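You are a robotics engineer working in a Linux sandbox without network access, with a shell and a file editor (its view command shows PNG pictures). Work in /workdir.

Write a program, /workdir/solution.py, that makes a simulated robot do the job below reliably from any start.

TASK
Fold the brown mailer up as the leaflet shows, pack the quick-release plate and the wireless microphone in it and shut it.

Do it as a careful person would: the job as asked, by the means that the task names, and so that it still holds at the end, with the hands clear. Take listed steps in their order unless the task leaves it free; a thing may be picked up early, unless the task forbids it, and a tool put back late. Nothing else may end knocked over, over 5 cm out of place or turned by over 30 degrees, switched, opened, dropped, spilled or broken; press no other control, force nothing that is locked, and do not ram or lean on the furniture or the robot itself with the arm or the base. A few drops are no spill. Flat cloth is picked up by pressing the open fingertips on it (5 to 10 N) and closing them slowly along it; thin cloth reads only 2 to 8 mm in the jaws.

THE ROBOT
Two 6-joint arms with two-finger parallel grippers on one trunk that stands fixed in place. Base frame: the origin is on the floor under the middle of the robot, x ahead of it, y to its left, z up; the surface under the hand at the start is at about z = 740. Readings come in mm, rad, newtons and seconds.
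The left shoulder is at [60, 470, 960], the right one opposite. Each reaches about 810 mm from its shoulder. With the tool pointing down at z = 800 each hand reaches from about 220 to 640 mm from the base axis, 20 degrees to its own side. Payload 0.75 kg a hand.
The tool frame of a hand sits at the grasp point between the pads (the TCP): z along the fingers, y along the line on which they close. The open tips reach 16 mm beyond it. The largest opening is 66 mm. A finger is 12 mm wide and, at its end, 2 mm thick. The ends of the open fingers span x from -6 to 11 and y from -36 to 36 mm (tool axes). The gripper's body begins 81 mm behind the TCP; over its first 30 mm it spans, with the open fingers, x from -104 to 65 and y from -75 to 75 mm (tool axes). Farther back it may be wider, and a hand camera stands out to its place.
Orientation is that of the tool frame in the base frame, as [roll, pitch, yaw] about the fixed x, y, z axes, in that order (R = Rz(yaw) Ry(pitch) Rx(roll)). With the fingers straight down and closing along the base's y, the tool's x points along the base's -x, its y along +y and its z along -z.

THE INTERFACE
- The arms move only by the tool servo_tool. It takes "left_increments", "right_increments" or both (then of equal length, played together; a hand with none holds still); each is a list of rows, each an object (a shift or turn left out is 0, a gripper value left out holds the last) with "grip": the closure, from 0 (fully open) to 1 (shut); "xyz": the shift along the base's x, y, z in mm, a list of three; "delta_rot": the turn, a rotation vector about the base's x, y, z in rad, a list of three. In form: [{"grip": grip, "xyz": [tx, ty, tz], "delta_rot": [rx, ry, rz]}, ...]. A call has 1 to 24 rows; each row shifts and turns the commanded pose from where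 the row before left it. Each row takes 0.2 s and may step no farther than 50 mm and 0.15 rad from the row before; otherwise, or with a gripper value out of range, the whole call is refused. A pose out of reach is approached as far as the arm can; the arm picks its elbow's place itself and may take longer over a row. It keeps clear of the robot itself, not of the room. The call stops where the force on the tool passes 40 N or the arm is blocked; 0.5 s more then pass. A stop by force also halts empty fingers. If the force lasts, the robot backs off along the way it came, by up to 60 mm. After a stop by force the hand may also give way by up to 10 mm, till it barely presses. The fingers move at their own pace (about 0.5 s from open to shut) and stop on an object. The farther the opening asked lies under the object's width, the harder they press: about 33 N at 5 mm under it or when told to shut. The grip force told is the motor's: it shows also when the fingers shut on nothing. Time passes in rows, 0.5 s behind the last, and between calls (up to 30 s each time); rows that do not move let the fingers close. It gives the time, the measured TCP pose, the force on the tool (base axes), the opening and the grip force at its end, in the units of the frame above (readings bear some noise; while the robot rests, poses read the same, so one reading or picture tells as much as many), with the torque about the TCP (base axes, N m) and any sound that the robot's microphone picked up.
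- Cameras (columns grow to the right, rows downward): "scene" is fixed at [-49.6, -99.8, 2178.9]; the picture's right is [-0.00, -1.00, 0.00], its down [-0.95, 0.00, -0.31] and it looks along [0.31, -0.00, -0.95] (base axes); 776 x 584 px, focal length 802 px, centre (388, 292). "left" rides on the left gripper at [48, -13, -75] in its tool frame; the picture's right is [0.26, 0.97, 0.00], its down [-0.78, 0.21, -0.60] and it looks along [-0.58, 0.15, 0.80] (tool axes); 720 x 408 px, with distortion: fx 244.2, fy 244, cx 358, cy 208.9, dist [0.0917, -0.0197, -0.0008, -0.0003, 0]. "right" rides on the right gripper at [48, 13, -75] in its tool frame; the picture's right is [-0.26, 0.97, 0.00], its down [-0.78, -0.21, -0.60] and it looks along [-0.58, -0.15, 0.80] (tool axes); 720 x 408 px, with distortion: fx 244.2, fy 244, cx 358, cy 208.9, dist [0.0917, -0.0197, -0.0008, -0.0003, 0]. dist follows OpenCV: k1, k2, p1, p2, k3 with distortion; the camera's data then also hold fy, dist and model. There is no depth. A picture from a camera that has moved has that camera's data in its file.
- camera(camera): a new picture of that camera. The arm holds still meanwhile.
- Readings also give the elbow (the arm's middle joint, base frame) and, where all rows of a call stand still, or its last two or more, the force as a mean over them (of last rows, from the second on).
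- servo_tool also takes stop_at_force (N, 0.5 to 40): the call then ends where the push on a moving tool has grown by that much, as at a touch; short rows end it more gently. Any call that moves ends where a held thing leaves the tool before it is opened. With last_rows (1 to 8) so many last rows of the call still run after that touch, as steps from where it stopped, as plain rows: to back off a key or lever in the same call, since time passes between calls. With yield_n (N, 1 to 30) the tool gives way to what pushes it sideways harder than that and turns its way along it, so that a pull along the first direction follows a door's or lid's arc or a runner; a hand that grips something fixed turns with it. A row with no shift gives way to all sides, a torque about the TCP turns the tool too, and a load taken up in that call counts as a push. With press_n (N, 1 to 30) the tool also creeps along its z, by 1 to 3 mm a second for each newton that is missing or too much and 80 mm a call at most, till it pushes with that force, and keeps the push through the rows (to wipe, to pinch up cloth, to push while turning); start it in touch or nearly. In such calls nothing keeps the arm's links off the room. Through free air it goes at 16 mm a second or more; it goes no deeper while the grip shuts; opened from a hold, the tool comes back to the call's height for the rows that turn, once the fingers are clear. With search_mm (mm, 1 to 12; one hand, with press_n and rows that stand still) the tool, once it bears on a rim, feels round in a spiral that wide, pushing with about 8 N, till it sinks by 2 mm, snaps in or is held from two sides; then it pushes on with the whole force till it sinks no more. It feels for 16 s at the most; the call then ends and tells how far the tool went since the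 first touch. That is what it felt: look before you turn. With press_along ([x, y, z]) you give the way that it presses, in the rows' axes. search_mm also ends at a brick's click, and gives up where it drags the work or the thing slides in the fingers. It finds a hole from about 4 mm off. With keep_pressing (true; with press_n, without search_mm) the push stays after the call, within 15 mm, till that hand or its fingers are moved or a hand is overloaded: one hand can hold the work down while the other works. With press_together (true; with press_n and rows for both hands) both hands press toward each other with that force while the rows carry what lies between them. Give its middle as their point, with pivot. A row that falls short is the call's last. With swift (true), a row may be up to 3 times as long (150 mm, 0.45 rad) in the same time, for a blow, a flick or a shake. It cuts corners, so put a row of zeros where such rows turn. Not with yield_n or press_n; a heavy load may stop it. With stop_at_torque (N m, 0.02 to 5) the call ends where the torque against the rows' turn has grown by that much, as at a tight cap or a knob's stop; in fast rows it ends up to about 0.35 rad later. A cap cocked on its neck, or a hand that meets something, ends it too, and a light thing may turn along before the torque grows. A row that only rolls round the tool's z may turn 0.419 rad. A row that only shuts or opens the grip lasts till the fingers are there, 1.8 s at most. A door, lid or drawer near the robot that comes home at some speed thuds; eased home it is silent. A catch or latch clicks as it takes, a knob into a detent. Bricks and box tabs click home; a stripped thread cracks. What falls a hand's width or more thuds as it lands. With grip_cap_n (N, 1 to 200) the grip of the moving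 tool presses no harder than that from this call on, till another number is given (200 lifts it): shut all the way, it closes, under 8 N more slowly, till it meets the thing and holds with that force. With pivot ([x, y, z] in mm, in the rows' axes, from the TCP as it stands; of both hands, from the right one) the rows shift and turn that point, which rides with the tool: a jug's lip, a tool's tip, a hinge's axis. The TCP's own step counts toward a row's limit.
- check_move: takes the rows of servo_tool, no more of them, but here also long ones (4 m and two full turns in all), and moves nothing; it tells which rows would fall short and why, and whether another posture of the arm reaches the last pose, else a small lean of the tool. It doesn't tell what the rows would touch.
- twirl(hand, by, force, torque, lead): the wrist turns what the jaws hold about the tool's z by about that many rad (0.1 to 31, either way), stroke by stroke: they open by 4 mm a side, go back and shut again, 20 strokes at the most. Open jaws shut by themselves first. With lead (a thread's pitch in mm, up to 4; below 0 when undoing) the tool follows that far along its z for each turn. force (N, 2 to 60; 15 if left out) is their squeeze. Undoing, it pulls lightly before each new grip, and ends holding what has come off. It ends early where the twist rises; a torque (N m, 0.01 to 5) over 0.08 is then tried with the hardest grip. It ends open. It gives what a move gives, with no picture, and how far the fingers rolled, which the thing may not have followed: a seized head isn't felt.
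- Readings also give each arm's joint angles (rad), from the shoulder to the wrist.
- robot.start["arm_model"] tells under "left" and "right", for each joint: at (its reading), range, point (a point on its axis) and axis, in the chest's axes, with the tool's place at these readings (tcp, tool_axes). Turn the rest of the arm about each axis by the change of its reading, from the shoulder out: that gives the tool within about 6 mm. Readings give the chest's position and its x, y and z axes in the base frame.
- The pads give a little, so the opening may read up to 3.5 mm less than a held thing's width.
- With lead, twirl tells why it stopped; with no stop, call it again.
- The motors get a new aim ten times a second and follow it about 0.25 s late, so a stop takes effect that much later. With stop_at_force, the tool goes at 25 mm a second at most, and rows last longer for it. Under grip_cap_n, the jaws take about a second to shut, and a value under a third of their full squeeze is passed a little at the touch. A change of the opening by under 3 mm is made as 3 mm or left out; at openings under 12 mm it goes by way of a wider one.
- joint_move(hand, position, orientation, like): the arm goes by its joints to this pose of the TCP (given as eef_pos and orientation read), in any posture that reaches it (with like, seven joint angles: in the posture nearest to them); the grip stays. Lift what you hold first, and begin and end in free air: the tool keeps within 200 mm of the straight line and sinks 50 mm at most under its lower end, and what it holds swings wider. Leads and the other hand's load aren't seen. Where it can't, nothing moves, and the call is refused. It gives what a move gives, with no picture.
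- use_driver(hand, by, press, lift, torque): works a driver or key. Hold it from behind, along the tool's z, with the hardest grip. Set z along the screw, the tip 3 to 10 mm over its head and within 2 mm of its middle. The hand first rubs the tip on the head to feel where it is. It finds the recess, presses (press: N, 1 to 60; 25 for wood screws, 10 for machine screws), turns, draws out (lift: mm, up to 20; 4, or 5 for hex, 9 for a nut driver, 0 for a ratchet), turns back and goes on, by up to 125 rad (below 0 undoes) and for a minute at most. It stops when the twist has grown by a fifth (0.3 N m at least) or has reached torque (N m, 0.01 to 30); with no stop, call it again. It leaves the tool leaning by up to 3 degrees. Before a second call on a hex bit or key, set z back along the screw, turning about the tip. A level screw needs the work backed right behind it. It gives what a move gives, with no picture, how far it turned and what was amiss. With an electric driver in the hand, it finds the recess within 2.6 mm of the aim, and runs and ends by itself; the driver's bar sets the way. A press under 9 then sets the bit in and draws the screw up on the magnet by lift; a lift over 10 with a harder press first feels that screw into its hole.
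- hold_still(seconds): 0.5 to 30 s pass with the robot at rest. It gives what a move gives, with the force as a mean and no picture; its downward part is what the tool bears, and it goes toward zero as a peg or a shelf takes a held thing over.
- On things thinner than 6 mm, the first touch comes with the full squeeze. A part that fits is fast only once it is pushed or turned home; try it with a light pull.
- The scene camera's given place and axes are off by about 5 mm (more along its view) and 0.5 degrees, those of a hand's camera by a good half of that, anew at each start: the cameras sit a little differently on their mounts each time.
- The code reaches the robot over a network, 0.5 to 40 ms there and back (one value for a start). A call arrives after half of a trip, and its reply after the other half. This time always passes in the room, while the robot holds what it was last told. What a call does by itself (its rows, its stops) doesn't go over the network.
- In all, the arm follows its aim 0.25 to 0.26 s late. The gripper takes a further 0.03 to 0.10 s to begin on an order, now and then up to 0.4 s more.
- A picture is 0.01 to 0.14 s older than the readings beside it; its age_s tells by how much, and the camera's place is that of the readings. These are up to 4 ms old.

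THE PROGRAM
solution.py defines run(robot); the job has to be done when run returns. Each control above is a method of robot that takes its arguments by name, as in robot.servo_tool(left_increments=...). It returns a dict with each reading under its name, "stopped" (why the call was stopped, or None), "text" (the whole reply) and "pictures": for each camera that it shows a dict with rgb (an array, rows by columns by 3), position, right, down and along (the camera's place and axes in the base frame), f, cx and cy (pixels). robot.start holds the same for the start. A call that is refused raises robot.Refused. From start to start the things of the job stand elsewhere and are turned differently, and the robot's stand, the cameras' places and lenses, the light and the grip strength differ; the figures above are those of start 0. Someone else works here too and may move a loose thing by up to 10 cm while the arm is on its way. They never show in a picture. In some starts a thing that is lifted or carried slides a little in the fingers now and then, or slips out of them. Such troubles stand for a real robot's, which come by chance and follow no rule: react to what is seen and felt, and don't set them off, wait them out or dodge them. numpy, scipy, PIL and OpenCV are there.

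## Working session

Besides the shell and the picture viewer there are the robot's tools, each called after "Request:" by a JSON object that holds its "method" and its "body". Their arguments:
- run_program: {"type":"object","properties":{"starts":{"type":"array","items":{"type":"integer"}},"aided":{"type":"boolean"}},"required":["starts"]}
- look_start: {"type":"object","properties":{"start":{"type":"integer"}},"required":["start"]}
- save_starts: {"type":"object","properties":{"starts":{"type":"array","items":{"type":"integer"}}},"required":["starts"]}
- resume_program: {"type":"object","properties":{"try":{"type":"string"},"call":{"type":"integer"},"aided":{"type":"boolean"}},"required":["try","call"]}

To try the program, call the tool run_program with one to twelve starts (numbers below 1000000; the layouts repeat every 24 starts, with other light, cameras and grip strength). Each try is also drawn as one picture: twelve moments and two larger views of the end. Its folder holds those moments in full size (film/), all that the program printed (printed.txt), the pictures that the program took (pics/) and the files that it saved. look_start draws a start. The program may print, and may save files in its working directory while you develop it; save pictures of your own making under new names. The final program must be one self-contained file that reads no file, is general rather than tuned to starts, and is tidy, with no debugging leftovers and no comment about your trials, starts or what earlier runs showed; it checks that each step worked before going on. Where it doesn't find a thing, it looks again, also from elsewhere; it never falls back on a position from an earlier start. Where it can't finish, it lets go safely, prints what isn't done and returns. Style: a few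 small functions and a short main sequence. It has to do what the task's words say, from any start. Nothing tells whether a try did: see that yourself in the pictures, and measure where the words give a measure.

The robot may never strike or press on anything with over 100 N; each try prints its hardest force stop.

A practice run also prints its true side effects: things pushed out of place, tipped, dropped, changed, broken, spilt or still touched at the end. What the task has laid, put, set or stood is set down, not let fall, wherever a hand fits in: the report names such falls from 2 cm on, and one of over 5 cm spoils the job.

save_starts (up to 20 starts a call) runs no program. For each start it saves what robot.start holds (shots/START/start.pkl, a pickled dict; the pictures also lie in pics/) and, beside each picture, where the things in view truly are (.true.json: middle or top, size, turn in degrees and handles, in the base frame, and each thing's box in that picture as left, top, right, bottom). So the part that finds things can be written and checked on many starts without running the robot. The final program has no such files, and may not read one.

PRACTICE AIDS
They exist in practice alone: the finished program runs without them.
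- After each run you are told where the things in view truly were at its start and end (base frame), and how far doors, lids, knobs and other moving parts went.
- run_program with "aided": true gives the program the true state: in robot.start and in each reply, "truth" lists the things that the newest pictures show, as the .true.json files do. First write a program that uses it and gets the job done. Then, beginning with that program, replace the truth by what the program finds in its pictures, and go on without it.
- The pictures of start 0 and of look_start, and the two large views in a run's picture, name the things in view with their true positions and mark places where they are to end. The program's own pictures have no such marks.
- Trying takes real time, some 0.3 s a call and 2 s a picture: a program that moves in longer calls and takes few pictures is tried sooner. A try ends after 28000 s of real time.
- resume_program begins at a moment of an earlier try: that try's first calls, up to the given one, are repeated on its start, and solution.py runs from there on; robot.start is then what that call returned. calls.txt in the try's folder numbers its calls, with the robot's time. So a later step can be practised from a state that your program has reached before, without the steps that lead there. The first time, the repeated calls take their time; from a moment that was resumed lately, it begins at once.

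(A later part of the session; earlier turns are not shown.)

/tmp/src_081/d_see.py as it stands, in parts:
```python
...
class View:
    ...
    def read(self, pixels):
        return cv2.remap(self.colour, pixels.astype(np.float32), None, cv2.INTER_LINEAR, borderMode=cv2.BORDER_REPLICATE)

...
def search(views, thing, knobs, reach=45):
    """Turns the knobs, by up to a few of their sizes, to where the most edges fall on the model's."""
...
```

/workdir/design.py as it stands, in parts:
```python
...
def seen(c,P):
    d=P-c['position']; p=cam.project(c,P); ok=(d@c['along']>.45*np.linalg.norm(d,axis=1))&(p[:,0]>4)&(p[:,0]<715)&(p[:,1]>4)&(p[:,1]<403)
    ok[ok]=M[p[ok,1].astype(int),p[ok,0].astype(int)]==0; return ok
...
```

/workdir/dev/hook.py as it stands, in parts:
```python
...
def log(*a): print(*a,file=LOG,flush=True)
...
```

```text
truly, parts that move: brown mailer left lid wing turns from 90 (shut) to 0 (open) degrees: 0 at the start, 0 to 0.2 on the way, 0.2 at the end; brown mailer left back ear turns from 90 (shut) to 0 (open) degrees: 0 at the start, -17.1 to 164.2 on the way, 89.5 at the end; brown mailer right inner wall turns from 90 (shut) to 0 (open) degrees: 0 at the start, 0 to 110.7 on the way, 98.7 at the end; brown mailer right wall top turns from 90 (shut) to 0 (open) degrees: 0 at the start, 0 to 98.2 on the way, 80.5 at the end; brown mailer right outer wall turns from 90 (shut) to 0 (open) degrees: 0 at the start, -0.1 to 92.6 on the way, 89.6 at the end; brown mailer lid turns from 90 (shut) to 0 (open) degrees: -0 at the start, -0.8 to 0.3 on the way, -0.3 at the end; brown mailer right back ear turns from 90 (shut) to 0 (open) degrees: 0 at the start, -17 to 165.5 on the way, 89.5 at the end; brown mailer left wall top turns from 90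 (shut) to 0 (open) degrees: 0 at the start, 0 to 98.1 on the way, 80.7 at the end

start 197: the program ran to its end; ended at 722 s after 464 calls; force stops 0; side effects: none; picture: runs/083_start197/film.png
truly, at the start (base frame, mm): brown mailer middle [357.0, 32.0, 741.0], turned -96.0 degrees; quick-release plate middle [603.0, 225.0, 748.0], turned 65.0 degrees; brown mailer inside top [361.0, 32.0, 743.0], turned -96.0 degrees; wireless microphone middle [421.0, -225.0, 749.0], turned 139.0 degrees; brown mailer right inner wall middle [336.0, -166.0, 741.0], turned to 0.0 degrees (shut 90.0, open 0.0); brown mailer right wall top middle [340.0, -132.0, 741.0], turned to 0.0 degrees (shut 90.0, open 0.0); brown mailer right outer wall middle [343.0, -97.0, 741.0], turned to 0.0 degrees (shut 90.0, open 0.0); brown mailer right front ear middle [253.0, -80.0, 741.0], turned to -0.0 degrees (shut 90.0, open 0.0); brown mailer right back ear middle [435.0, -99.0, 741.0], turned to 0.0 degrees (shut 90.0, open 0.0); brown mailer front wall middle [265.0, 42.0, 741.0], turned to 0.0 degrees (shut 90.0, open 0.0); brown mailer back wall middle [450.0, 22.0, 741.0], turned to -0.0 degrees (shut 90.0, open 0.0); brown mailer right lid wing middle [530.0, -97.0, 741.0], turned to 0.0 degrees (shut 90.0, open 0.0); brown mailer lid middle [540.0, 13.0, 741.0], turned to -0.0 degrees (shut 90.0, open 0.0); brown mailer left outer wall middle [371.0, 161.0, 741.0], turned to 0.0 degrees (shut 90.0, open 0.0); brown mailer left front ear middle [279.0, 164.0, 741.0], turned to -0.0 degrees (shut 90.0, open 0.0); folded teal t-shirt middle [328.0, 1059.0, 771.0], turned -89.0 degrees
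truly, at the end (base frame, mm): brown mailer middle [395.0, 1.0, 741.0], turned -92.0 degrees; quick-release plate middle [388.0, 424.0, 748.0], turned -33.0 degrees; brown mailer inside top [399.0, 1.0, 743.0], turned -92.0 degrees; wireless microphone middle [398.0, -435.0, 749.0], turned -142.0 degrees; brown mailer right lid wing middle [456.0, -111.0, 865.0], turned to 0.2 degrees (shut 90.0, open 0.0); brown mailer left wall top middle [398.0, 96.0, 805.0], turned to 79.9 degrees (shut 90.0, open 0.0); brown mailer right wall top middle [392.0, -94.0, 805.0], turned to 80.5 degrees (shut 90.0, open 0.0); brown mailer left lid wing middle [462.0, 110.0, 865.0], turned to 0.2 degrees (shut 90.0, open 0.0); brown mailer right front ear middle [358.0, -93.0, 772.0], turned to 89.5 degrees (shut 90.0, open 0.0); brown mailer left outer wall middle [398.0, 100.0, 773.0], turned to 89.6 degrees (shut 90.0, open 0.0); brown mailer right outer wall middle [392.0, -97.0, 773.0], turned to 89.6 degrees (shut 90.0, open 0.0); brown mailer left inner wall middle [398.0, 93.0, 775.0], turned to 99.4 degrees (shut 90.0, open 0.0); brown mailer right inner wall middle [392.0, -90.0, 775.0], turned to 98.7 degrees (shut 90.0, open 0.0); brown mailer right back ear middle [427.0, -95.0, 772.0], turned to 89.5 degrees (shut 90.0, open 0.0); brown mailer front wall middle [333.0, 3.0, 773.0], turned to 88.9 degrees (shut 90.0, open 0.0); brown mailer lid middle [459.0, -1.0, 864.0], turned to -0.8 degrees (shut 90.0, open 0.0)
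truly, parts that move: brown mailer right inner wall turns from 90 (shut) to 0 (open) degrees: 0 at the start, 0 to 108.9 on the way, 98.7 at the end; brown mailer right wall top turns from 90 (shut) to 0 (open) degrees: 0 at the start, -0.2 to 98.3 on the way, 80.5 at the end; brown mailer right outer wall turns from 90 (shut) to 0 (open) degrees: 0 at the start, 0 to 93.5 on the way, 89.6 at the end; brown mailer right front ear turns from 90 (shut) to 0 (open) degrees: -0 at the start, -16.7 to 167.6 on the way, 89.5 at the end; brown mailer right back ear turns from 90 (shut) to 0 (open) degrees: 0 at the start, -16.7 to 164.7 on the way, 89.5 at the end; brown mailer front wall turns from 90 (shut) to 0 (open) degrees: 0 at the start, 0 to 139.3 on the way, 88.9 at the end; brown mailer back wall turns from 90 (shut) to 0 (open) degrees: -0 at the start, -0.3 to 138.9 on the way, 89.2 at the end; brown mailer right lid wing turns from 90 (shut) to 0 (open) degrees: 0 at the start, 0 to 0.2 on the way, 0.2 at the end

start 198: the program ran to its end; ended at 752 s after 486 calls; force stops 0; side effects: none; picture: runs/083_start198/film.png
truly, at the start (base frame, mm): brown mailer middle [397.0, 168.0, 741.0], turned -79.0 degrees; quick-release plate middle [612.0, 410.0, 748.0], turned 121.0 degrees; brown mailer inside top [401.0, 169.0, 743.0], turned -79.0 degrees; wireless microphone middle [491.0, -298.0, 749.0], turned 47.0 degrees; brown mailer left wall top middle [365.0, 330.0, 741.0], turned to 0.0 degrees (shut 90.0, open 0.0); brown mailer left inner wall middle [359.0, 364.0, 741.0], turned to 0.0 degrees (shut 90.0, open 0.0); brown mailer left outer wall middle [372.0, 296.0, 741.0], turned to 0.0 degrees (shut 90.0, open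 0.0); brown mailer left front ear middle [284.0, 271.0, 741.0], turned to -0.0 degrees (shut 90.0, open 0.0); brown mailer left back ear middle [464.0, 306.0, 741.0], turned to 0.0 degrees (shut 90.0, open 0.0); brown mailer front wall middle [306.0, 150.0, 741.0], turned to 0.0 degrees (shut 90.0, open 0.0); brown mailer right front ear middle [331.0, 30.0, 741.0], turned to -0.0 degrees (shut 90.0, open 0.0); brown mailer back wall middle [489.0, 186.0, 741.0], turned to -0.0 degrees (shut 90.0, open 0.0); brown mailer left lid wing middle [558.0, 313.0, 741.0], turned to 0.0 degrees (shut 90.0, open 0.0); brown mailer right inner wall middle [436.0, -27.0, 741.0], turned to 0.0 degrees (shut 90.0, open 0.0); brown mailer right wall top middle [429.0, 7.0, 741.0], turned to 0.0 degrees (shut 90.0, open 0.0); brown mailer right outer wall middle [423.0, 41.0, 741.0], turned to 0.0 degrees (shut 90.0, open 0.0)
truly, at the end (base frame, mm): brown mailer middle [396.0, -3.0, 741.0], turned -93.0 degrees; quick-release plate middle [397.0, 428.0, 748.0], turned 144.0 degrees; brown mailer inside top [400.0, -3.0, 743.0], turned -93.0 degrees; wireless microphone middle [391.0, -429.0, 749.0], turned 32.0 degrees; brown mailer right lid wing middle [454.0, -116.0, 865.0], turned to 0.2 degrees (shut 90.0, open 0.0); brown mailer right wall top middle [391.0, -98.0, 805.0], turned to 80.7 degrees (shut 90.0, open 0.0); brown mailer right front ear middle [357.0, -97.0, 772.0], turned to 89.5 degrees (shut 90.0, open 0.0); brown mailer right outer wall middle [391.0, -102.0, 773.0], turned to 89.6 degrees (shut 90.0, open 0.0); brown mailer right inner wall middle [391.0, -95.0, 775.0], turned to 98.6 degrees (shut 90.0, open 0.0); brown mailer left wall top middle [400.0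, 92.0, 805.0], turned to 79.4 degrees (shut 90.0, open 0.0); brown mailer left lid wing middle [464.0, 104.0, 865.0], turned to 0.3 degrees (shut 90.0, open 0.0); brown mailer right back ear middle [426.0, -100.0, 772.0], turned to 89.5 degrees (shut 90.0, open 0.0); brown mailer left outer wall middle [400.0, 95.0, 773.0], turned to 89.6 degrees (shut 90.0, open 0.0); brown mailer left inner wall middle [400.0, 88.0, 775.0], turned to 99.8 degrees (shut 90.0, open 0.0); brown mailer front wall middle [333.0, -1.0, 773.0], turned to 88.9 degrees (shut 90.0, open 0.0); brown mailer lid middle [459.0, -6.0, 864.0], turned to -0.7 degrees (shut 90.0, open 0.0)
truly, parts that move: brown mailer left wall top turns from 90 (shut) to 0 (open) degrees: 0 at the start, 0 to 98.2 on the way, 79.4 at the end; brown mailer left inner wall turns from 90 (shut) to 0 (open) degrees: 0 at the start, 0 to 108.3 on the way, 99.8 at the end; brown mailer left outer wall turns from 90 (shut) to 0 (open) degrees: 0 at the start, 0 to 90.4 on the way, 89.6 at the end; brown mailer left front ear turns from 90 (shut) to 0 (open) degrees: -0 at the start, -16.4 to 171.3 on the way, 89.5 at the end; brown mailer left back ear turns from 90 (shut) to 0 (open) degrees: 0 at the start, -17.7 to 164.6 on the way, 89.5 at the end; brown mailer front wall turns from 90 (shut) to 0 (open) degrees: 0 at the start, -0.4 to 138.9 on the way, 88.9 at the end; brown mailer right front ear turns from 90 (shut) to 0 (open) degrees: -0 at the start, -16.8 to 170.1 on the way, 89.5 at the end; brown mailer back wall turns from 90 (shut) to 0 (open) degrees: -0 at the start, -0.3 to 139.3 on the way, 89.3 at the end

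start 199: the program ran to its end; ended at 687 s after 444 calls; force stops 0; side effects: none; picture: runs/083_start199/film.png
truly, at the start (base frame, mm): brown mailer middle [300.0, -24.0, 741.0], turned -102.0 degrees; quick-release plate middle [489.0, 365.0, 748.0], turned -31.0 degrees; brown mailer inside top [304.0, -25.0, 743.0], turned -102.0 degrees; wireless microphone middle [382.0, -278.0, 749.0], turned 32.0 degrees; brown mailer left inner wall middle [342.0, 170.0, 741.0], turned to 0.0 degrees (shut 90.0, open 0.0); brown mailer left wall top middle [335.0, 137.0, 741.0], turned to 0.0 degrees (shut 90.0, open 0.0); brown mailer left outer wall middle [327.0, 103.0, 741.0], turned to 0.0 degrees (shut 90.0, open 0.0); brown mailer left back ear middle [415.0, 76.0, 741.0], turned to 0.0 degrees (shut 90.0, open 0.0); brown mailer left front ear middle [236.0, 115.0, 741.0], turned to -0.0 degrees (shut 90.0, open 0.0); brown mailer left lid wing middle [504.0, 44.0, 741.0], turned to 0.0 degrees (shut 90.0, open 0.0); brown mailer right outer wall middle [272.0, -151.0, 741.0], turned to 0.0 degrees (shut 90.0, open 0.0); brown mailer right wall top middle [265.0, -186.0, 741.0], turned to 0.0 degrees (shut 90.0, open 0.0); brown mailer right back ear middle [364.0, -163.0, 741.0], turned to 0.0 degrees (shut 90.0, open 0.0); brown mailer back wall middle [391.0, -44.0, 741.0], turned to -0.0 degrees (shut 90.0, open 0.0); brown mailer right inner wall middle [258.0, -219.0, 741.0], turned to 0.0 degrees (shut 90.0, open 0.0); brown mailer right front ear middle [184.0, -125.0, 741.0], turned to -0.0 degrees (shut 90.0, open 0.0)
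truly, at the end (base frame, mm): brown mailer middle [383.0, -5.0, 741.0], turned -91.0 degrees; quick-release plate middle [389.0, 429.0, 748.0], turned -33.0 degrees; brown mailer inside top [387.0, -5.0, 743.0], turned -91.0 degrees; wireless microphone middle [389.0, -426.0, 749.0], turned 33.0 degrees; brown mailer right lid wing middle [444.0, -116.0, 865.0], turned to 0.3 degrees (shut 90.0, open 0.0); brown mailer right wall top middle [381.0, -100.0, 805.0], turned to 81.2 degrees (shut 90.0, open 0.0); brown mailer right front ear middle [347.0, -99.0, 772.0], turned to 89.5 degrees (shut 90.0, open 0.0); brown mailer right outer wall middle [381.0, -103.0, 773.0], turned to 89.6 degrees (shut 90.0, open 0.0); brown mailer left lid wing middle [449.0, 104.0, 865.0], turned to 0.1 degrees (shut 90.0, open 0.0); brown mailer left wall top middle [385.0, 90.0, 805.0], turned to 79.6 degrees (shut 90.0, open 0.0); brown mailer right inner wall middle [381.0, -96.0, 775.0], turned to 98.0 degrees (shut 90.0, open 0.0); brown mailer left outer wall middle [385.0, 94.0, 773.0], turned to 89.6 degrees (shut 90.0, open 0.0); brown mailer right back ear middle [415.0, -101.0, 772.0], turned to 89.5 degrees (shut 90.0, open 0.0); brown mailer left inner wall middle [385.0, 87.0, 775.0], turned to 99.6 degrees (shut 90.0, open 0.0); leaflet middle [677.0, -273.0, 873.0], turned -106.0 degrees; brown mailer front wall middle [321.0, -3.0, 773.0], turned to 89.0 degrees (shut 90.0, open 0.0)
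truly, parts that move: brown mailer left inner wall turns from 90 (shut) to 0 (open) degrees: 0 at the start, 0 to 109.9 on the way, 99.6 at the end; brown mailer left wall top turns from 90 (shut) to 0 (open) degrees: 0 at the start, 0 to 98.3 on the way, 79.6 at the end; brown mailer left outer wall turns from 90 (shut) to 0 (open) degrees: 0 at the start, -0.1 to 90.4 on the way, 89.6 at the end; brown mailer left back ear turns from 90 (shut) to 0 (open) degrees: 0 at the start, -17.5 to 164.1 on the way, 89.5 at the end; brown mailer left front ear turns from 90 (shut) to 0 (open) degrees: -0 at the start, -16 to 172 on the way, 89.5 at the end; brown mailer left lid wing turns from 90 (shut) to 0 (open) degrees: 0 at the start, 0 to 0.2 on the way, 0.1 at the end; brown mailer right outer wall turns from 90 (shut) to 0 (open) degrees: 0 at the start, -0.3 to 93.4 on the way, 89.6 at the end; brown mailer right wall top turns from 90 (shut) to 0 (open) degrees: 0 at the start, 0 to 98.2 on the way, 81.2 at the end

start 200: the program ran to its end; ended at 776 s after 504 calls; force stops 0; side effects: none; picture: runs/083_start200/film.png
truly, at the start (base frame, mm): brown mailer middle [442.0, -37.0, 741.0], turned 134.0 degrees; quick-release plate middle [502.0, 281.0, 748.0], turned 161.0 degrees; brown mailer inside top [440.0, -40.0, 743.0], turned 134.0 degrees; wireless microphone middle [451.0, -497.0, 749.0], turned -141.0 degrees; brown mailer left lid wing middle [386.0, -245.0, 741.0], turned to 0.0 degrees (shut 90.0, open 0.0); brown mailer right wall top middle [328.0, 82.0, 741.0], turned to 0.0 degrees (shut 90.0, open 0.0); brown mailer right outer wall middle [352.0, 57.0, 741.0], turned to 0.0 degrees (shut 90.0, open 0.0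); brown mailer lid middle [310.0, -165.0, 741.0], turned to -0.0 degrees (shut 90.0, open 0.0); brown mailer right inner wall middle [304.0, 106.0, 741.0], turned to 0.0 degrees (shut 90.0, open 0.0); brown mailer tuck flap middle [247.0, -226.0, 741.0], turned to -0.0 degrees (shut 90.0, open 0.0); brown mailer right front ear middle [423.0, 115.0, 741.0], turned to -0.0 degrees (shut 90.0, open 0.0); brown mailer left back ear middle [462.0, -189.0, 741.0], turned to 0.0 degrees (shut 90.0, open 0.0); brown mailer right back ear middle [291.0, -13.0, 741.0], turned to 0.0 degrees (shut 90.0, open 0.0); brown mailer back wall middle [375.0, -102.0, 741.0], turned to -0.0 degrees (shut 90.0, open 0.0); brown mailer front wall middle [509.0, 28.0, 741.0], turned to 0.0 degrees (shut 90.0, open 0.0); brown mailer right lid wing middle [232.0, -87.0, 741.0], turned to 0.0 degrees (shut 90.0, open 0.0)
truly, at the end (base frame, mm): brown mailer middle [404.0, -2.0, 741.0], turned -91.0 degrees; quick-release plate middle [402.0, 423.0, 748.0], turned 147.0 degrees; brown mailer inside top [408.0, -3.0, 743.0], turned -91.0 degrees; wireless microphone middle [401.0, -438.0, 749.0], turned -147.0 degrees; brown mailer right lid wing middle [464.0, -114.0, 865.0], turned to 0.2 degrees (shut 90.0, open 0.0); brown mailer right wall top middle [402.0, -98.0, 805.0], turned to 81.8 degrees (shut 90.0, open 0.0); brown mailer right front ear middle [367.0, -97.0, 772.0], turned to 89.5 degrees (shut 90.0, open 0.0); brown mailer left wall top middle [406.0, 93.0, 805.0], turned to 80.4 degrees (shut 90.0, open 0.0); brown mailer right outer wall middle [402.0, -101.0, 773.0], turned to 89.6 degrees (shut 90.0, open 0.0); brown mailer left lid wing middle [468.0, 107.0, 865.0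], turned to 0.9 degrees (shut 90.0, open 0.0); brown mailer left outer wall middle [406.0, 96.0, 773.0], turned to 89.6 degrees (shut 90.0, open 0.0); brown mailer right inner wall middle [402.0, -94.0, 774.0], turned to 97.5 degrees (shut 90.0, open 0.0); brown mailer left inner wall middle [406.0, 89.0, 775.0], turned to 98.9 degrees (shut 90.0, open 0.0); brown mailer right back ear middle [436.0, -98.0, 772.0], turned to 89.5 degrees (shut 90.0, open 0.0); brown mailer front wall middle [342.0, -1.0, 773.0], turned to 89.0 degrees (shut 90.0, open 0.0); brown mailer lid middle [466.0, -4.0, 864.0], turned to -0.5 degrees (shut 90.0, open 0.0)
truly, parts that move: brown mailer left lid wing turns from 90 (shut) to 0 (open) degrees: 0 at the start, 0 to 1.2 on the way, 0.9 at the end; brown mailer right wall top turns from 90 (shut) to 0 (open) degrees: 0 at the start, -0.3 to 98.6 on the way, 81.8 at the end; brown mailer right outer wall turns from 90 (shut) to 0 (open) degrees: 0 at the start, 0 to 91.9 on the way, 89.6 at the end; brown mailer lid turns from 90 (shut) to 0 (open) degrees: -0 at the start, -0.8 to 0.6 on the way, -0.5 at the end; brown mailer right inner wall turns from 90 (shut) to 0 (open) degrees: 0 at the start, 0 to 110.1 on the way, 97.5 at the end; brown mailer tuck flap turns from 90 (shut) to 0 (open) degrees: -0 at the start, -0 to 0.3 on the way, 0.3 at the end; brown mailer right front ear turns from 90 (shut) to 0 (open) degrees: -0 at the start, -16.3 to 172 on the way, 89.5 at the end; brown mailer left back ear turns from 90 (shut) to 0 (open) degrees: 0 at the start, -17 to 165.4 on the way, 89.6 at the end
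```

```bash
cd /workdir; cat > r2.py <<'E'
import sys,re,glob
for d in sorted(glob.glob(f'runs/{sys.argv[1]}_start*')):
    L=open(d+'/log.txt').read(); L=L[L.index('# lockR'):]; seen={}
    for part in L.split('  variant ')[1:]:
        h,dv=part.split()[:2]; seen[h]=seen.get(h,0)+1
        if seen[h]>int(sys.argv[2]): continue
        out=[]
        for l in part.split('\n'):
            w=l.split()
            if l.startswith('   @') and w[1] in('up','open','set','push','down','shut'):
                off=eval(re.search(r'off (\[.*?\])',l)[1]); sl=re.search(r'slid \[(\S+) (\S+)',l)
                out.append(f"{w[1]}:{w[3] if w[1]!='open' else ''}"+(f" z{off[2]:+.0f}" if w[1] in('open','up') else '')+(f" F{w[5]},{w[6]} s{float(sl[2]):.0f}" if w[1]=='push' and sl else ''))
            elif l.startswith('   z'): out.append('z'+w[2])
            elif 'click' in l: out.append('C'*l.count('click'))
            elif 'SNAG' in l: out.append('SNAG')
            elif l.startswith('  look'): break
        print(d.split('start')[1].ljust(3),h[0],dv.ljust(4),' '.join(out))
E
python3 r2.py 083 2
```

```text
135 r 0    up:90/4/22 z-1 open: z+2 set:90/8/26 push:91/48/42 F?,87 s3 down:89/91/65 shut:90/70/110 shut:90/79/101 CC
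135 l 9    up:86/4/36 z-0 open: z+0 z78.3 z78.8 set:86/4/37 push:90/14/66 F87,88 s1 down:90/9/140 shut:90/57/122 shut:90/58/122
135 l 0    up:14/26/23 z-1 open: z-2 z79.8 set:14/26/23 push:14/26/23 F88,88 s1 down:14/26/23 shut:14/26/23 SNAG
154 r 9    up:90/2/21 z-2 open: z-2 z78.9 set:90/3/24 push:90/32/47 F?,88 s1 down:89/91/62 shut:90/75/106 CC
154 l -3   up:90/5/31 z-1 open: z+5 z80.3 set:90/10/51 push:90/33/68 F88,89 s1 down:89/29/126 shut:90/58/122 shut:90/59/121
154 l 0    up:14/25/22 z-0 open: z-3 z83.6 z79.3 set:14/25/22 push:14/25/22 F88,89 s1 down:14/25/22 shut:14/25/22 SNAG
184 r orig up:90/5/27 z-2 set:90/11/38 push:90/45/49 F?,91 s-0 down:90/99/54 shut:90/69/111 CC
184 l 0    up:90/7/28 z-4 open: z+2 set:90/8/29 push:90/46/49 F88,90 s-1 down:90/99/54 shut:90/70/110 CC
186 r orig up:90/2/22 z-0 set:90/9/33 push:90/47/44 F?,88 s2 down:89/91/62 shut:90/69/111 shut:90/71/109 CC
186 l orig up:90/2/30 z-3 set:88/7/45 push:90/24/71 F88,89 s-0 down:90/19/134 shut:90/59/120 shut:90/58/121
186 l 0    up:14/25/24 z-4 open: z-2 z80.2 set:14/25/24 push:14/25/24 F88,89 s0 down:14/25/24 shut:14/25/24 SNAG
194 r 9    up:89/1/24 z-2 open: z-1 z78.9 set:87/3/27 push:90/25/53 F91,? s0 down:89/98/54 shut:90/72/108 shut:90/79/101 CC
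194 l 3    up:90/1/24 z-2 open: z+2 set:90/4/28 push:90/40/49 F90,90 s-0 down:89/98/54 shut:90/70/110 CC
195 r 9    up:89/2/25 z-2 open: z+1 set:89/4/31 push:90/23/58 F?,88 s-1 down:89/93/61 shut:90/70/110 CC
195 l 0    up:90/5/24 z-2 open: z+3 z79.4 set:90/11/33 push:90/57/43 F88,89 s-1 down:89/98/56 shut:90/71/109 CC
196 r 3    up:90/2/24 z-3 open: z+2 set:90/5/31 push:90/41/50 F89,89 s-0 down:89/98/57 shut:90/69/111 CC
196 l 9    up:87/2/24 z-3 open: z+1 set:87/4/29 push:90/24/52 F89,89 s-1 down:89/98/54 shut:90/72/108 CC
197 r -5   up:90/7/25 z-1 open: z+6 z81.3 z80.5 set:90/19/43 push:90/55/45 F88,89 s2 down:89/98/57 shut:90/71/109 CC shut:90/80/100
197 l 5    up:90/4/26 z-3 open: z+1 set:90/4/29 push:90/36/51 F88,89 s-0 down:89/98/53 shut:90/69/111 CC
198 r 5    up:90/2/24 z-1 open: z+1 set:90/5/30 push:90/33/51 F?,89 s1 down:89/98/56 shut:90/69/111 CC shut:90/80/100
198 l -5   up:90/7/25 z-2 open: z+6 z81.7 z79.7 set:90/19/48 push:90/53/50 F89,89 s-0 down:89/98/58 shut:90/72/108 CC shut:90/80/101
199 r 0    up:90/5/26 z-2 open: z+4 z80.0 set:90/8/34 push:90/43/48 F88,90 s0 down:89/98/54 shut:90/72/108 CC
199 l 3    up:90/4/26 z-2 open: z+2 set:90/6/33 push:90/37/51 F88,89 s1 down:89/98/53 shut:90/70/110 shut:90/78/102 CC
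200 r 3    up:90/1/23 z-1 open: z+2 set:90/6/31 push:90/42/45 F?,90 s-0 down:90/98/55 shut:90/70/110 CC shut:90/82/99
200 l 0    up:90/3/24 z-2 open: z+2 set:90/8/30 push:90/47/44 F88,90 s-1 down:89/98/55 shut:90/71/109 CC shut:90/81/100
91  r -3   up:91/8/27 z-2 open: z+4 z80.3 set:90/11/39 push:90/55/48 F86,87 s4 down:89/98/57 shut:90/70/110 CC
91  l 9    up:90/2/23 z-0 open: z+0 z78.6 set:90/4/28 push:90/21/55 F87,87 s2 down:89/31/120 shut:90/58/122 shut:90/58/121
91  l 0    up:14/23/24 z-3 open: z-2 z79.9 set:14/23/24 push:14/23/24 F88,88 s2 down:14/23/24 shut:14/23/24 SNAG
```

```bash
cd /workdir; sed -n '/# lockL/,$p' runs/083_start186/log.txt | grep -v '^    \.' | head -40 | cut -c1-170; sed -n '/# lockR/,/# lockL/p' runs/083_start186/log.txt | grep -v '^    \.' | head -40 | cut -c1-170
```

```text
# lockL call 412 t 659.8
   @ raised l 83/11/60 F 88 ? e 89 89 off [-1.2, -2.8, -2.1] slid [0.2 -1.2 0.2] [-8.3, 7.4, 5.5]
  variant left orig
   @ up l 90/2/30 F 88 89 e 90 90 off [-2.6, 0.5, -2.8] slid [0.0 0.1 0.5] [-7.9, 8.4, 5.7]
   @ set l 88/7/45 F 88 89 e 89 89 off [-1.8, -4.6, 5.5] slid [1.0 -0.1 -0.1] [7.8, -10.0, -1.0]
   @ push l 90/24/71 F 88 89 e 90 90 off [-9.9, -16.1, -1.4] slid [0.8 -0.1 -0.1] [0.3, 3.0, 6.5]
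   @ down l 90/19/134 F 88 89 e 90 90 off [-2.3, -1.2, -2.3] slid [0.8 -0.1 -0.1] [-6.5, 6.7, 5.0]
   @ shut l 90/59/120 F 88 89 e 90 90 off [1.5, -0.4, -0.7] slid [1.0 -0.5 -0.1] [-4.3, 9.2, 3.0]
   @ shut l 90/58/121 F 88 89 e 90 90 off [2.4, -0.2, 0.5] slid [0.2 -0.5 0.2] [-3.6, 10.0, 3.9]
  look 0.39 0.48 0.41 0.40 at (394 13 -92.9)  err [-0.2 1.9 -0.2] F88 B89 L-1 lfe86 lbe86 lo48 lt34(42) li71(64) rfe90 rbe90 rw1 ro90 rt79 ri100
   @ unroll l 29/33/72 F 88 89 e 86 85 off [-1.7, 1.1, 0.2] slid [0.4 -0.7 0.1] [7.3, -10.2, -3.8]
   @ unroll l 6/18/32 F 88 89 e 86 85 off [-0.1, -0.8, 0.9] slid [0.4 -0.7 0.1] [8.1, -9.3, -4.8]
   @ unroll l -0/9/-9 F 88 89 e 86 85 off [2.0, -1.2, 1.6] slid [0.4 -0.8 0.0] [2.4, -3.9, 4.3]
   @ unroll l 14/21/16 F 88 89 e 86 ? off [1.2, 2.5, -0.6] slid [0.4 -0.7 0.1] [-2.6, 1.8, -7.1]
   @ raised l 25/29/33 F 88 ? e 86 85 off [-1.7, -3.4, -5.0] slid [0.3 -0.6 0.1] [-7.3, 7.3, 3.0]
  variant left 0
   @ up l 14/25/24 F 88 89 e 86 85 off [-3.8, -2.3, -4.3] slid [0.4 0.2 0.1] [-8.4, 6.1, 3.7]
   @ open l 14/25/24 F 88 89 e 86 85 off [-2.7, -3.7, -1.6] slid [0.4 0.2 0.1] [9.0, -10.3, -4.4]
   z 82.1 80.2
   @ set l 14/25/24 F 88 89 e 86 85 off [-3.5, -2.1, -1.9] slid [0.4 0.2 0.1] [-0.6, -0.9, -7.8]
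   @ push l 14/25/24 F 88 89 e 86 85 off [-15.0, -14.5, -7.7] slid [0.4 0.2 0.1] [-6.3, 9.7, 2.3]
   @ down l 14/25/24 F 88 89 e 86 85 off [-1.0, 1.1, -4.4] slid [0.4 0.2 0.1] [-7.3, 9.1, 4.1]
   @ shut l 14/25/24 F 88 89 e 91 85 off [0.2, -0.5, -0.7] slid [0.4 0.2 0.1] [-8.4, 9.7, 3.1]
  SNAG roll_second_side the side has not rolled over
  look 0.46 0.45 0.48 0.47 at (393 13 -93.4)  err [0.4 1.5 -0.2] F88 B89 L-1 lfe86 lbe85 lo14 lt25(0) li24(46) rfe90 rbe90 rw1 ro90 rt79 ri100(96)
   @ raised l 26/29/38 F 88 ? e 86 85 off [-4.1, -0.9, -4.1] slid [-0.1 -0.6 0.1] [-9.0, 7.7, 3.0]
  variant left 0
   @ up l 14/25/23 F 88 89 e 86 85 off [-4.2, -2.0, -2.7] slid [-0.0 0.2 0.2] [-8.8, 7.3, 3.2]
   @ open l 14/25/23 F 88 89 e 86 85 off [-4.4, -3.8, -1.4] slid [-0.0 0.2 0.2] [8.6, -9.8, -4.3]
   z 81.8 80.7
   z 80.3 82.6
   @ set l 14/25/23 F 88 89 e 86 85 off [-2.3, -5.1, 2.3] slid [-0.0 0.2 0.2] [2.2, -3.4, 4.2]
   @ push l 14/25/23 F 88 89 e 86 85 off [-15.6, -14.9, -8.4] slid [-0.0 0.2 0.2] [-5.2, 9.6, 2.3]
   @ down l 14/25/23 F 88 89 e 86 85 off [0.8, -0.9, -2.0] slid [-0.0 0.2 0.2] [-2.8, 1.9, 3.8]
   @ shut l 14/25/23 F 88 89 e 91 85 off [-0.4, -0.9, -1.5] slid [-0.0 -0.0 0.1] [-3.5, 6.1, 4.0]
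  SNAG roll_second_side the side has not rolled over
  look 0.47 0.44 0.49 0.48 at (393 13 -93.6)  err [0.4 1.4 -0.1] F88 B89 L-1 lfe86 lbe85 lo14 lt25(0) li23(45) rfe90 rbe90 rw1 ro90 rt78 ri101(96)
   @ raised l 34/30/48 F 88 ? e 86 86 off [-3.9, -2.0, -4.4] slid [-0.8 -1.5 0.5] [-8.5, 6.9, 2.8]
  variant left 0
   @ up l 14/25/23 F 88 89 e 86 85 off [-3.6, -2.6, -1.6] slid [-0.6 0.3 0.2] [-9.2, 6.6, 3.5]
# lockR call 358 t 562.7
   @ raised r 91/9/40 F 66 58 e 93 93 off [-0.4, 1.8, 0.1] slid [0.7 1.2 0.2] [-7.1, -7.4, 5.1]
  variant right orig
   @ up r 90/2/22 F ? 88 e 90 90 off [-2.6, 1.3, -0.2] slid [0.4 1.2 0.1] [-7.7, -7.9, 3.4]
   @ set r 90/9/33 F ? 88 e 90 90 off [-0.3, 3.1, 3.3] slid [0.9 1.7 0.3] [6.4, 8.9, -2.1]
   @ push r 90/47/44 F ? 88 e 90 90 off [-8.1, 14.0, -1.5] slid [0.7 1.7 0.3] [-2.9, -10.7, 6.0]
   @ down r 89/91/62 F 84 88 e 90 90 off [-0.2, 2.6, 1.8] slid [0.7 1.7 0.3] [-1.4, 2.0, 6.4]
   @ shut r 90/69/111 F 85 89 e 90 90 off [1.9, 1.8, 4.0] slid [0.5 2.2 0.1] [-2.5, -5.9, 7.0]
   @ shut r 90/71/109 F ? 89 e 90 90 off [5.4, 2.1, 9.0] slid [0.4 3.2 0.1] [-2.0, -8.8, 13.4]
   ! 396  click, click
  look 0.45 at (394 13 -93.1)  err [-0.4 1.6 -0.2] F87 B89 L-1 lfe87 lbe85 lw0 lo1 lt1 li28 rfe90 rbe90 rw1 ro90 rt79 ri100
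# lockL call 412 t 659.8
```

```bash
cd /workdir; python3 - <<'E'
import re,glob
for d in sorted(glob.glob('runs/083_start*')):
    L=open(d+'/log.txt').read(); pre=L[L.index('# inner'):L.index('# lockR')]; lk=[l for l in pre.split('\n') if 'look' in l]
    s=d.split('start')[1].ljust(4)+f'{len(lk)} '+' '.join(re.findall(r'(?: F| B|[lr][ot]|[lr]i)\d+',lk[-1]))
    for h in 'rl':
        g=lambda t:re.search(r'@ %s %s (\S+)'%(t,h),L); 
        s+=' | '+re.search('variant %s\S+ (\S+)'%h,L)[1]+' '+' '.join(g(t)[1] for t in('raised','up','set','push'))
        if h=='r': s+=' '+' '.join(re.findall(r'l[oti]\d+',[l for l in L[L.index('# lockR'):L.index('# lockL')].split('\n') if 'look' in l][-1]))
    print(s)
E
sed -n '/# inner/,/# lockR/p' runs/083_start186/log.txt;  sed -n '/# inner/,/# lockR/p' runs/083_start154/log.txt; sed -n '/# inner/,/# lockR/p' runs/083_start200/log.txt
for r in 079 080; do for d in runs/${r}_start*; do echo -n "${d##*start}:"; sed -n '/# inner/,/# lockR/p' $d/log.txt | grep look | tail -1 | grep -o '[lr]i[0-9]*' | tr '\n' ' '; done; done
```

```text
135 1  F66 lo1 lt1 li29 rt1 ri14 | 0 92/9/38 90/4/22 90/8/26 91/48/42 lt1 li28 | 9 80/11/60 86/4/36 86/4/37 90/14/66
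154 1  F66 lo1 lt1 li26 rt1 ri18 | 9 94/9/36 90/2/21 90/3/24 90/32/47 lo1 lt1 li26 | -3 83/11/56 90/5/31 90/10/51 90/33/68
184 1  F65 lt1 li23 rt1 ri22 | orig 93/9/41 90/5/27 90/11/38 90/45/49 lo1 lt1 li23 | 0 90/11/45 90/7/28 90/8/29 90/46/49
186 1  F66 lo1 lt1 li28 rt1 ri16 | orig 91/9/40 90/2/22 90/9/33 90/47/44 lo1 lt1 li28 | orig 83/11/60 90/2/30 88/7/45 90/24/71
194 1  F66  B59 lt1 li23 rt1 ri23 | 9 92/9/43 89/1/24 87/3/27 90/25/53 lt1 li22 | 3 90/11/44 90/1/24 90/4/28 90/40/49
195 1  F66  B59 lt1 li21 ro1 rt1 ri24 | 9 90/9/45 89/2/25 89/4/31 90/23/58 lt1 li21 | 0 90/12/43 90/5/24 90/11/33 90/57/43
196 1  F66 lt1 li22 rt1 ri23 | 3 91/10/44 90/2/24 90/5/31 90/41/50 lt1 li22 | 9 89/9/43 87/2/24 87/4/29 90/24/52
197 1  F64 lt1 li23 rt1 ri22 | -5 92/9/40 90/7/25 90/19/43 90/55/45 lo1 lt1 li22 | 5 90/11/43 90/4/26 90/4/29 90/36/51
198 1  F65  B58 lt1 li23 rt1 ri22 | 5 92/9/43 90/2/24 90/5/30 90/33/51 lo1 lt1 li23 | -5 87/10/46 90/7/25 90/19/48 90/53/50
199 1  F65  B59 lt1 li23 rt1 ri23 | 0 92/9/42 90/5/26 90/8/34 90/43/48 lt1 li22 | 3 90/10/44 90/4/26 90/6/33 90/37/51
200 1  F65  B59 lt1 li22 rt1 ri21 | 3 90/10/43 90/1/23 90/6/31 90/42/45 lt1 li22 | 0 90/9/41 90/3/24 90/8/30 90/47/44
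91  1  F66 lt1 li22 rt1 ri23 | -3 92/10/45 91/8/27 90/11/39 90/55/48 lt1 li22 | 9 90/11/43 90/2/23 90/4/28 90/21/55
# inner call 338 t 533.7
   touch -2.0(-0.1) -0.1(+0.2)
    . 344 pry l[0,7,1] r[3,-8,1] 
    . 345 pry l[5,3,8] r[4,-6,3] 
    . 346 pry l[1,-1,0] r[0,1,0] 
  look 0.52 at (393 11 -93.0)  err [0.4 0.2 0.1] F66 lfe86 lbe84 lo1 lt1 li28 rfe87 rbe82 rw1 rt1 ri16
# lockR call 358 t 562.7
# inner call 376 t 597.6
   touch 0.6(-0.5) 0.1(-0.7)
    . 382 pry l[2,7,1] r[1,-7,1] 
    . 383 pry l[5,5,7] r[5,-7,3] 
    . 384 pry l[0,-2,0] r[0,0,-2] 
  look 0.53 at (400 4 -91.7)  err [0.7 -0.4 0.1] F66 lfe86 lbe84 lo1 lt1 li26 rfe87 rbe85 rt1 ri18
# lockR call 396 t 626.8
# inner call 377 t 581.5
   touch 0.3(+0.1) 1.3(-0.2)
    . 383 pry l[1,5,1] r[2,-7,1] 
    . 384 pry l[4,7,6] r[4,-5,6] 
    . 385 pry l[1,0,-1] r[1,2,0] 
  look 0.56 at (401 -6 -91.4)  err [0.7 0.7 -0.1] F65 B59 lfe86 lbe83 lw1 lt1 li22 rfe87 rbe82 rt1 ri21
# lockR call 397 t 610.2
135:li22 ri23 154:li24 ri22 160:li24 ri24 161:li22 ri23 162:li25 ri17 164:li22 ri24 165:li22 ri24 166:li21 ri23 167:li24 ri24 168:li20 ri24 169:li22 ri23 91:li21 ri24 170:li22 ri22 171:li22 ri23 172:li24 ri22 173:li23 ri21 174:li23 ri22 175:li21 ri24 176:li22 ri23 177:li23 ri21 178:li23 ri23 179:li23 ri21 180:li23 ri20 181:li24 ri21 <stdin>:7: SyntaxWarning: invalid escape sequence '\S'
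```

```bash
cd /workdir; python3 - <<'E'
import re,glob
for run in ('079','080','083'):
  for d in sorted(glob.glob(f'runs/{run}_start*')):
    L=open(d+'/log.txt').read().split('\n'); out=[]; step=''
    for i,l in enumerate(L):
        if l.startswith('#'): step=l.split()[1]
        if l.startswith('  look') and ' pry ' in L[i-1]:
            k={'back':'be','front':'fe','inner':'i'}[step]; g=lambda h:(re.search(r' %s%s(\d+)(\(\d+\))?'%(h,k),l) or [0,'0',''])
            prev=[x for x in L[:i] if x.startswith('  look')][-1]; y=lambda s:float(re.search(r'at \(\S+ (\S+)',s)[1])
            out.append(f"{k} {g('l')[1]}{g('l')[2] or ''}/{g('r')[1]}{g('r')[2] or ''} dy{y(l)-y(prev):+.0f}"+(' '+' '.join(L[i-2].split()[3:])+' '+L[i-4].strip()[5:]+' '+re.search(r'at \(.*?\)',prev)[0]+re.search(r'\[.*?\]',prev)[0] if k=='i' else ''))
    print(run,d.split('start')[1].ljust(3),' | '.join(out))
E
```

```text
079 135 be 25/20 dy+2 | fe 32/19 dy+3 | i 22(17)/23 dy-1 l[5,6,6] r[5,-6,6]  -0.2(-0.1) -1.6(-0.7) at (399 7 -89.6)[0.6 -0.2 -0.1]
079 154 be 22/21 dy+0 | fe 25/21 dy+2 | i 24/22(28) dy+0 l[5,6,6] r[6,-7,6]  0.3(-0.5) 0.2(-0.6) at (396 -3 -88.7)[0.6 0.2 -0.1]
079 160 be 24/24 dy+1 | fe 30/22 dy+3 | i 24/24 dy+1 l[6,4,7] r[5,-4,7]  -0.4(-0.2) 1.9(-0.1) at (400 5 -88.6)[0.4 0.8 -0.0]
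079 161 be 21/24 dy+6 | fe 24/23 dy-1 | i 22/23 dy-1 l[5,4,5] r[4,-6,7]  -1.1(-0.0) -1.2(-0.2) at (399 -4 -88.4)[1.1 -0.8 0.0]
079 162 be 23/22 dy+1 | fe 29/19 dy+2 | i 25/17(14) dy+2 l[7,5,7] r[5,-7,3]  -1.3(+0.2) -0.7(-0.0) at (399 3 -91.3)[0.7 0.3 -0.1]
079 164 be 24(28)/22 dy-6 | fe 25/26 dy+0 | i 22(15)/24(20) dy+0 l[6,7,4] r[5,-4,7]  -0.0(-0.2) 0.2(-0.8) at (401 -1 -90.0)[0.5 -0.4 -0.0]
079 165 be 25/24 dy+0 | fe 23/27 dy-1 | i 22(27)/24 dy-0 l[7,5,6] r[5,-4,7]  -2.4(-0.4) -0.7(-0.0) at (407 0 -89.3)[0.8 -0.2 0.1]
079 166 be 20/23 dy+7 | fe 24/24 dy-1 | i 21(27)/23 dy-1 l[4,6,6] r[5,-4,6]  -2.4(-0.3) -1.3(-0.3) at (402 -2 -90.5)[0.6 -0.4 -0.1]
079 167 be 24/23 dy-8 | fe 23/27 dy+0 | i 24/24 dy+0 l[5,3,7] r[5,-4,8]  -1.1(-0.3) 1.3(-0.0) at (398 -1 -90.9)[0.7 0.4 0.1]
079 168 be 23/23 dy+0 | fe 22/26 dy-2 | i 20/24 dy-1 l[5,7,4] r[4,-5,6]  -2.3(-0.1) -1.2(+0.1) at (397 -1 -88.5)[1.3 0.0 -0.1]
079 169 be 22/23 dy+0 | fe 22/23 dy+0 | i 22(19)/23 dy-1 l[4,5,5] r[4,-6,5]  -1.7(+0.2) -2.0(+0.0) at (394 2 -89.5)[0.0 0.0 -0.0]
079 91  be 6(10)/7 dy+4 | be 24/26 dy-1 | fe 20/28 dy+0 | i 21/24 dy-1 l[3,7,4] r[5,-5,8]  0.4(-0.4) -0.1(-0.5) at (402 -0 -86.6)[1.2 0.3 -0.0]
080 170 be 23/20 dy-9 | fe 25/23 dy+0 | i 22/22 dy-1 l[5,6,6] r[4,-6,6]  -0.5(-0.3) 0.3(-0.5) at (393 1 -89.5)[1.2 -0.2 0.0]
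080 171 be 23/24 dy-1 | fe 21/27 dy+0 | i 22(18)/23 dy+0 l[5,6,7] r[5,-5,6]  -2.6(-0.2) -1.1(+0.0) at (403 -2 -89.8)[0.9 0.1 -0.2]
080 172 be 23/24 dy+0 | fe 27/23 dy+2 | i 24(29)/22 dy+0 l[6,4,7] r[6,-5,6]  -1.5(-0.2) -0.9(-0.1) at (398 3 -90.9)[0.1 -0.1 -0.1]
080 173 be 23/20 dy-6 | fe 23/21 dy+0 | i 23/21 dy+0 l[4,5,5] r[5,-7,5]  -0.3(-0.0) -0.5(-0.6) at (395 -4 -87.8)[0.6 0.4 0.1]
080 174 be 24/24 dy+1 | fe 29/22 dy+1 | i 23/22 dy+0 l[5,5,6] r[5,-5,6]  -1.2(+0.3) -0.0(-0.5) at (399 2 -91.7)[0.5 -0.5 0.1]
080 175 be 21/24 dy+7 | fe 21/28 dy+0 | i 21/24 dy-1 l[5,7,5] r[6,-6,7]  -1.5(-0.2) 0.3(-0.2) at (398 1 -88.1)[0.9 -0.6 0.1]
080 176 be 23/23 dy+0 | fe 22/23 dy+1 | i 22/23 dy-1 l[5,6,6] r[5,-6,6]  -0.7(-0.0) 0.5(-0.2) at (405 1 -90.2)[0.4 -0.6 -0.1]
080 177 be 20/22 dy+7 | fe 26/22 dy+1 | i 23/21 dy+1 l[5,5,6] r[4,-7,6]  -0.3(+0.1) -2.4(-0.5) at (394 -1 -89.0)[1.4 -0.0 -0.1]
080 178 be 21/22 dy+2 | fe 21/30 dy-4 | i 23(27)/23 dy+0 l[4,5,6] r[5,-5,6]  -0.3(-0.0) 1.4(-0.0) at (396 -6 -89.3)[0.6 -0.4 -0.1]
080 179 be 22/24 dy+0 | fe 21/26 dy-1 | i 23(27)/21 dy+0 l[4,4,6] r[4,-7,5]  0.3(+0.3) 0.1(+0.1) at (397 -3 -89.1)[-0.7 0.4 -0.0]
080 180 be 23/21 dy-0 | fe 26/21 dy+1 | i 23(30)/20 dy+1 l[5,5,7] r[4,-6,4]  -1.2(+0.2) -1.4(-0.2) at (401 7 -91.5)[0.7 -1.0 -0.0]
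080 181 be 23/21 dy-8 | fe 22/26 dy+0 | i 24/21 dy+1 l[4,4,7] r[4,-5,5]  -1.8(+0.3) -1.3(+0.1) at (390 -3 -92.4)[1.3 0.5 -0.1]
083 135 be 30/16 dy-9 | fe 30/18 dy+2 | i 29(23)/14 dy+3 l[5,5,7] r[4,-6,1]  0.6(+0.0) -1.3(-0.4) at (400 3 -92.6)[0.6 -1.0 -0.1]
083 154 be 23/21 dy-5 | fe 28/21 dy+1 | i 26/18 dy+2 l[5,5,7] r[5,-7,3]  0.6(-0.5) 0.1(-0.7) at (403 2 -91.5)[0.4 -0.4 -0.0]
083 184 be 24/22 dy+1 | fe 22/26 dy-1 | i 23/22 dy+1 l[4,4,7] r[5,-4,7]  -3.0(+0.3) -2.2(+0.0) at (398 -3 -89.8)[0.7 0.4 -0.0]
083 186 be 28/17 dy-5 | fe 29/19 dy+2 | i 28/16 dy+4 l[5,3,8] r[4,-6,3]  -2.0(-0.1) -0.1(+0.2) at (397 7 -92.4)[0.3 0.5 -0.0]
083 194 be 21/23 dy+7 | fe 23/27 dy-2 | i 23/23 dy+0 l[6,3,6] r[5,-4,7]  -2.0(-0.2) -0.4(-0.1) at (390 -3 -88.3)[0.8 0.2 0.1]
083 195 be 21/24 dy+1 | fe 21/29 dy-2 | i 21/24 dy-1 l[6,5,6] r[6,-5,6]  -2.1(-0.6) 1.0(-0.0) at (406 -6 -89.5)[0.8 0.7 -0.0]
083 196 be 21/22 dy+8 | fe 25/22 dy+0 | i 22(18)/23 dy+0 l[5,4,6] r[4,-4,6]  -0.6(+0.1) -0.6(-0.4) at (397 2 -90.0)[0.7 -0.7 -0.1]
083 197 be 25/20 dy-8 | fe 24/24 dy-1 | i 23/22 dy+0 l[5,6,7] r[4,-6,5]  -2.0(-0.2) 0.8(+0.2) at (398 -1 -90.7)[0.4 -0.1 -0.1]
083 198 be 24/23 dy-1 | fe 28/20 dy+2 | i 23/22 dy+1 l[5,4,7] r[5,-6,6]  -1.3(-0.1) -0.5(-0.3) at (396 -2 -92.0)[0.6 -0.3 -0.0]
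083 199 be 25/23 dy+0 | fe 22/27 dy-1 | i 23/23 dy+0 l[6,6,5] r[5,-5,6]  -1.7(-0.0) -0.5(-0.1) at (385 -5 -91.1)[0.8 0.5 0.0]
083 200 be 21/23 dy+1 | fe 21/25 dy+0 | i 22/21 dy+1 l[4,7,6] r[4,-5,6]  0.3(+0.1) 1.3(-0.2) at (405 -7 -91.4)[0.3 0.5 -0.0]
083 91  be 20/25 dy+9 | fe 27/22 dy+2 | i 22/23 dy+1 l[4,5,5] r[5,-5,7]  -0.4(-0.0) 0.3(-0.3) at (402 4 -87.0)[0.8 0.0 0.0]
```

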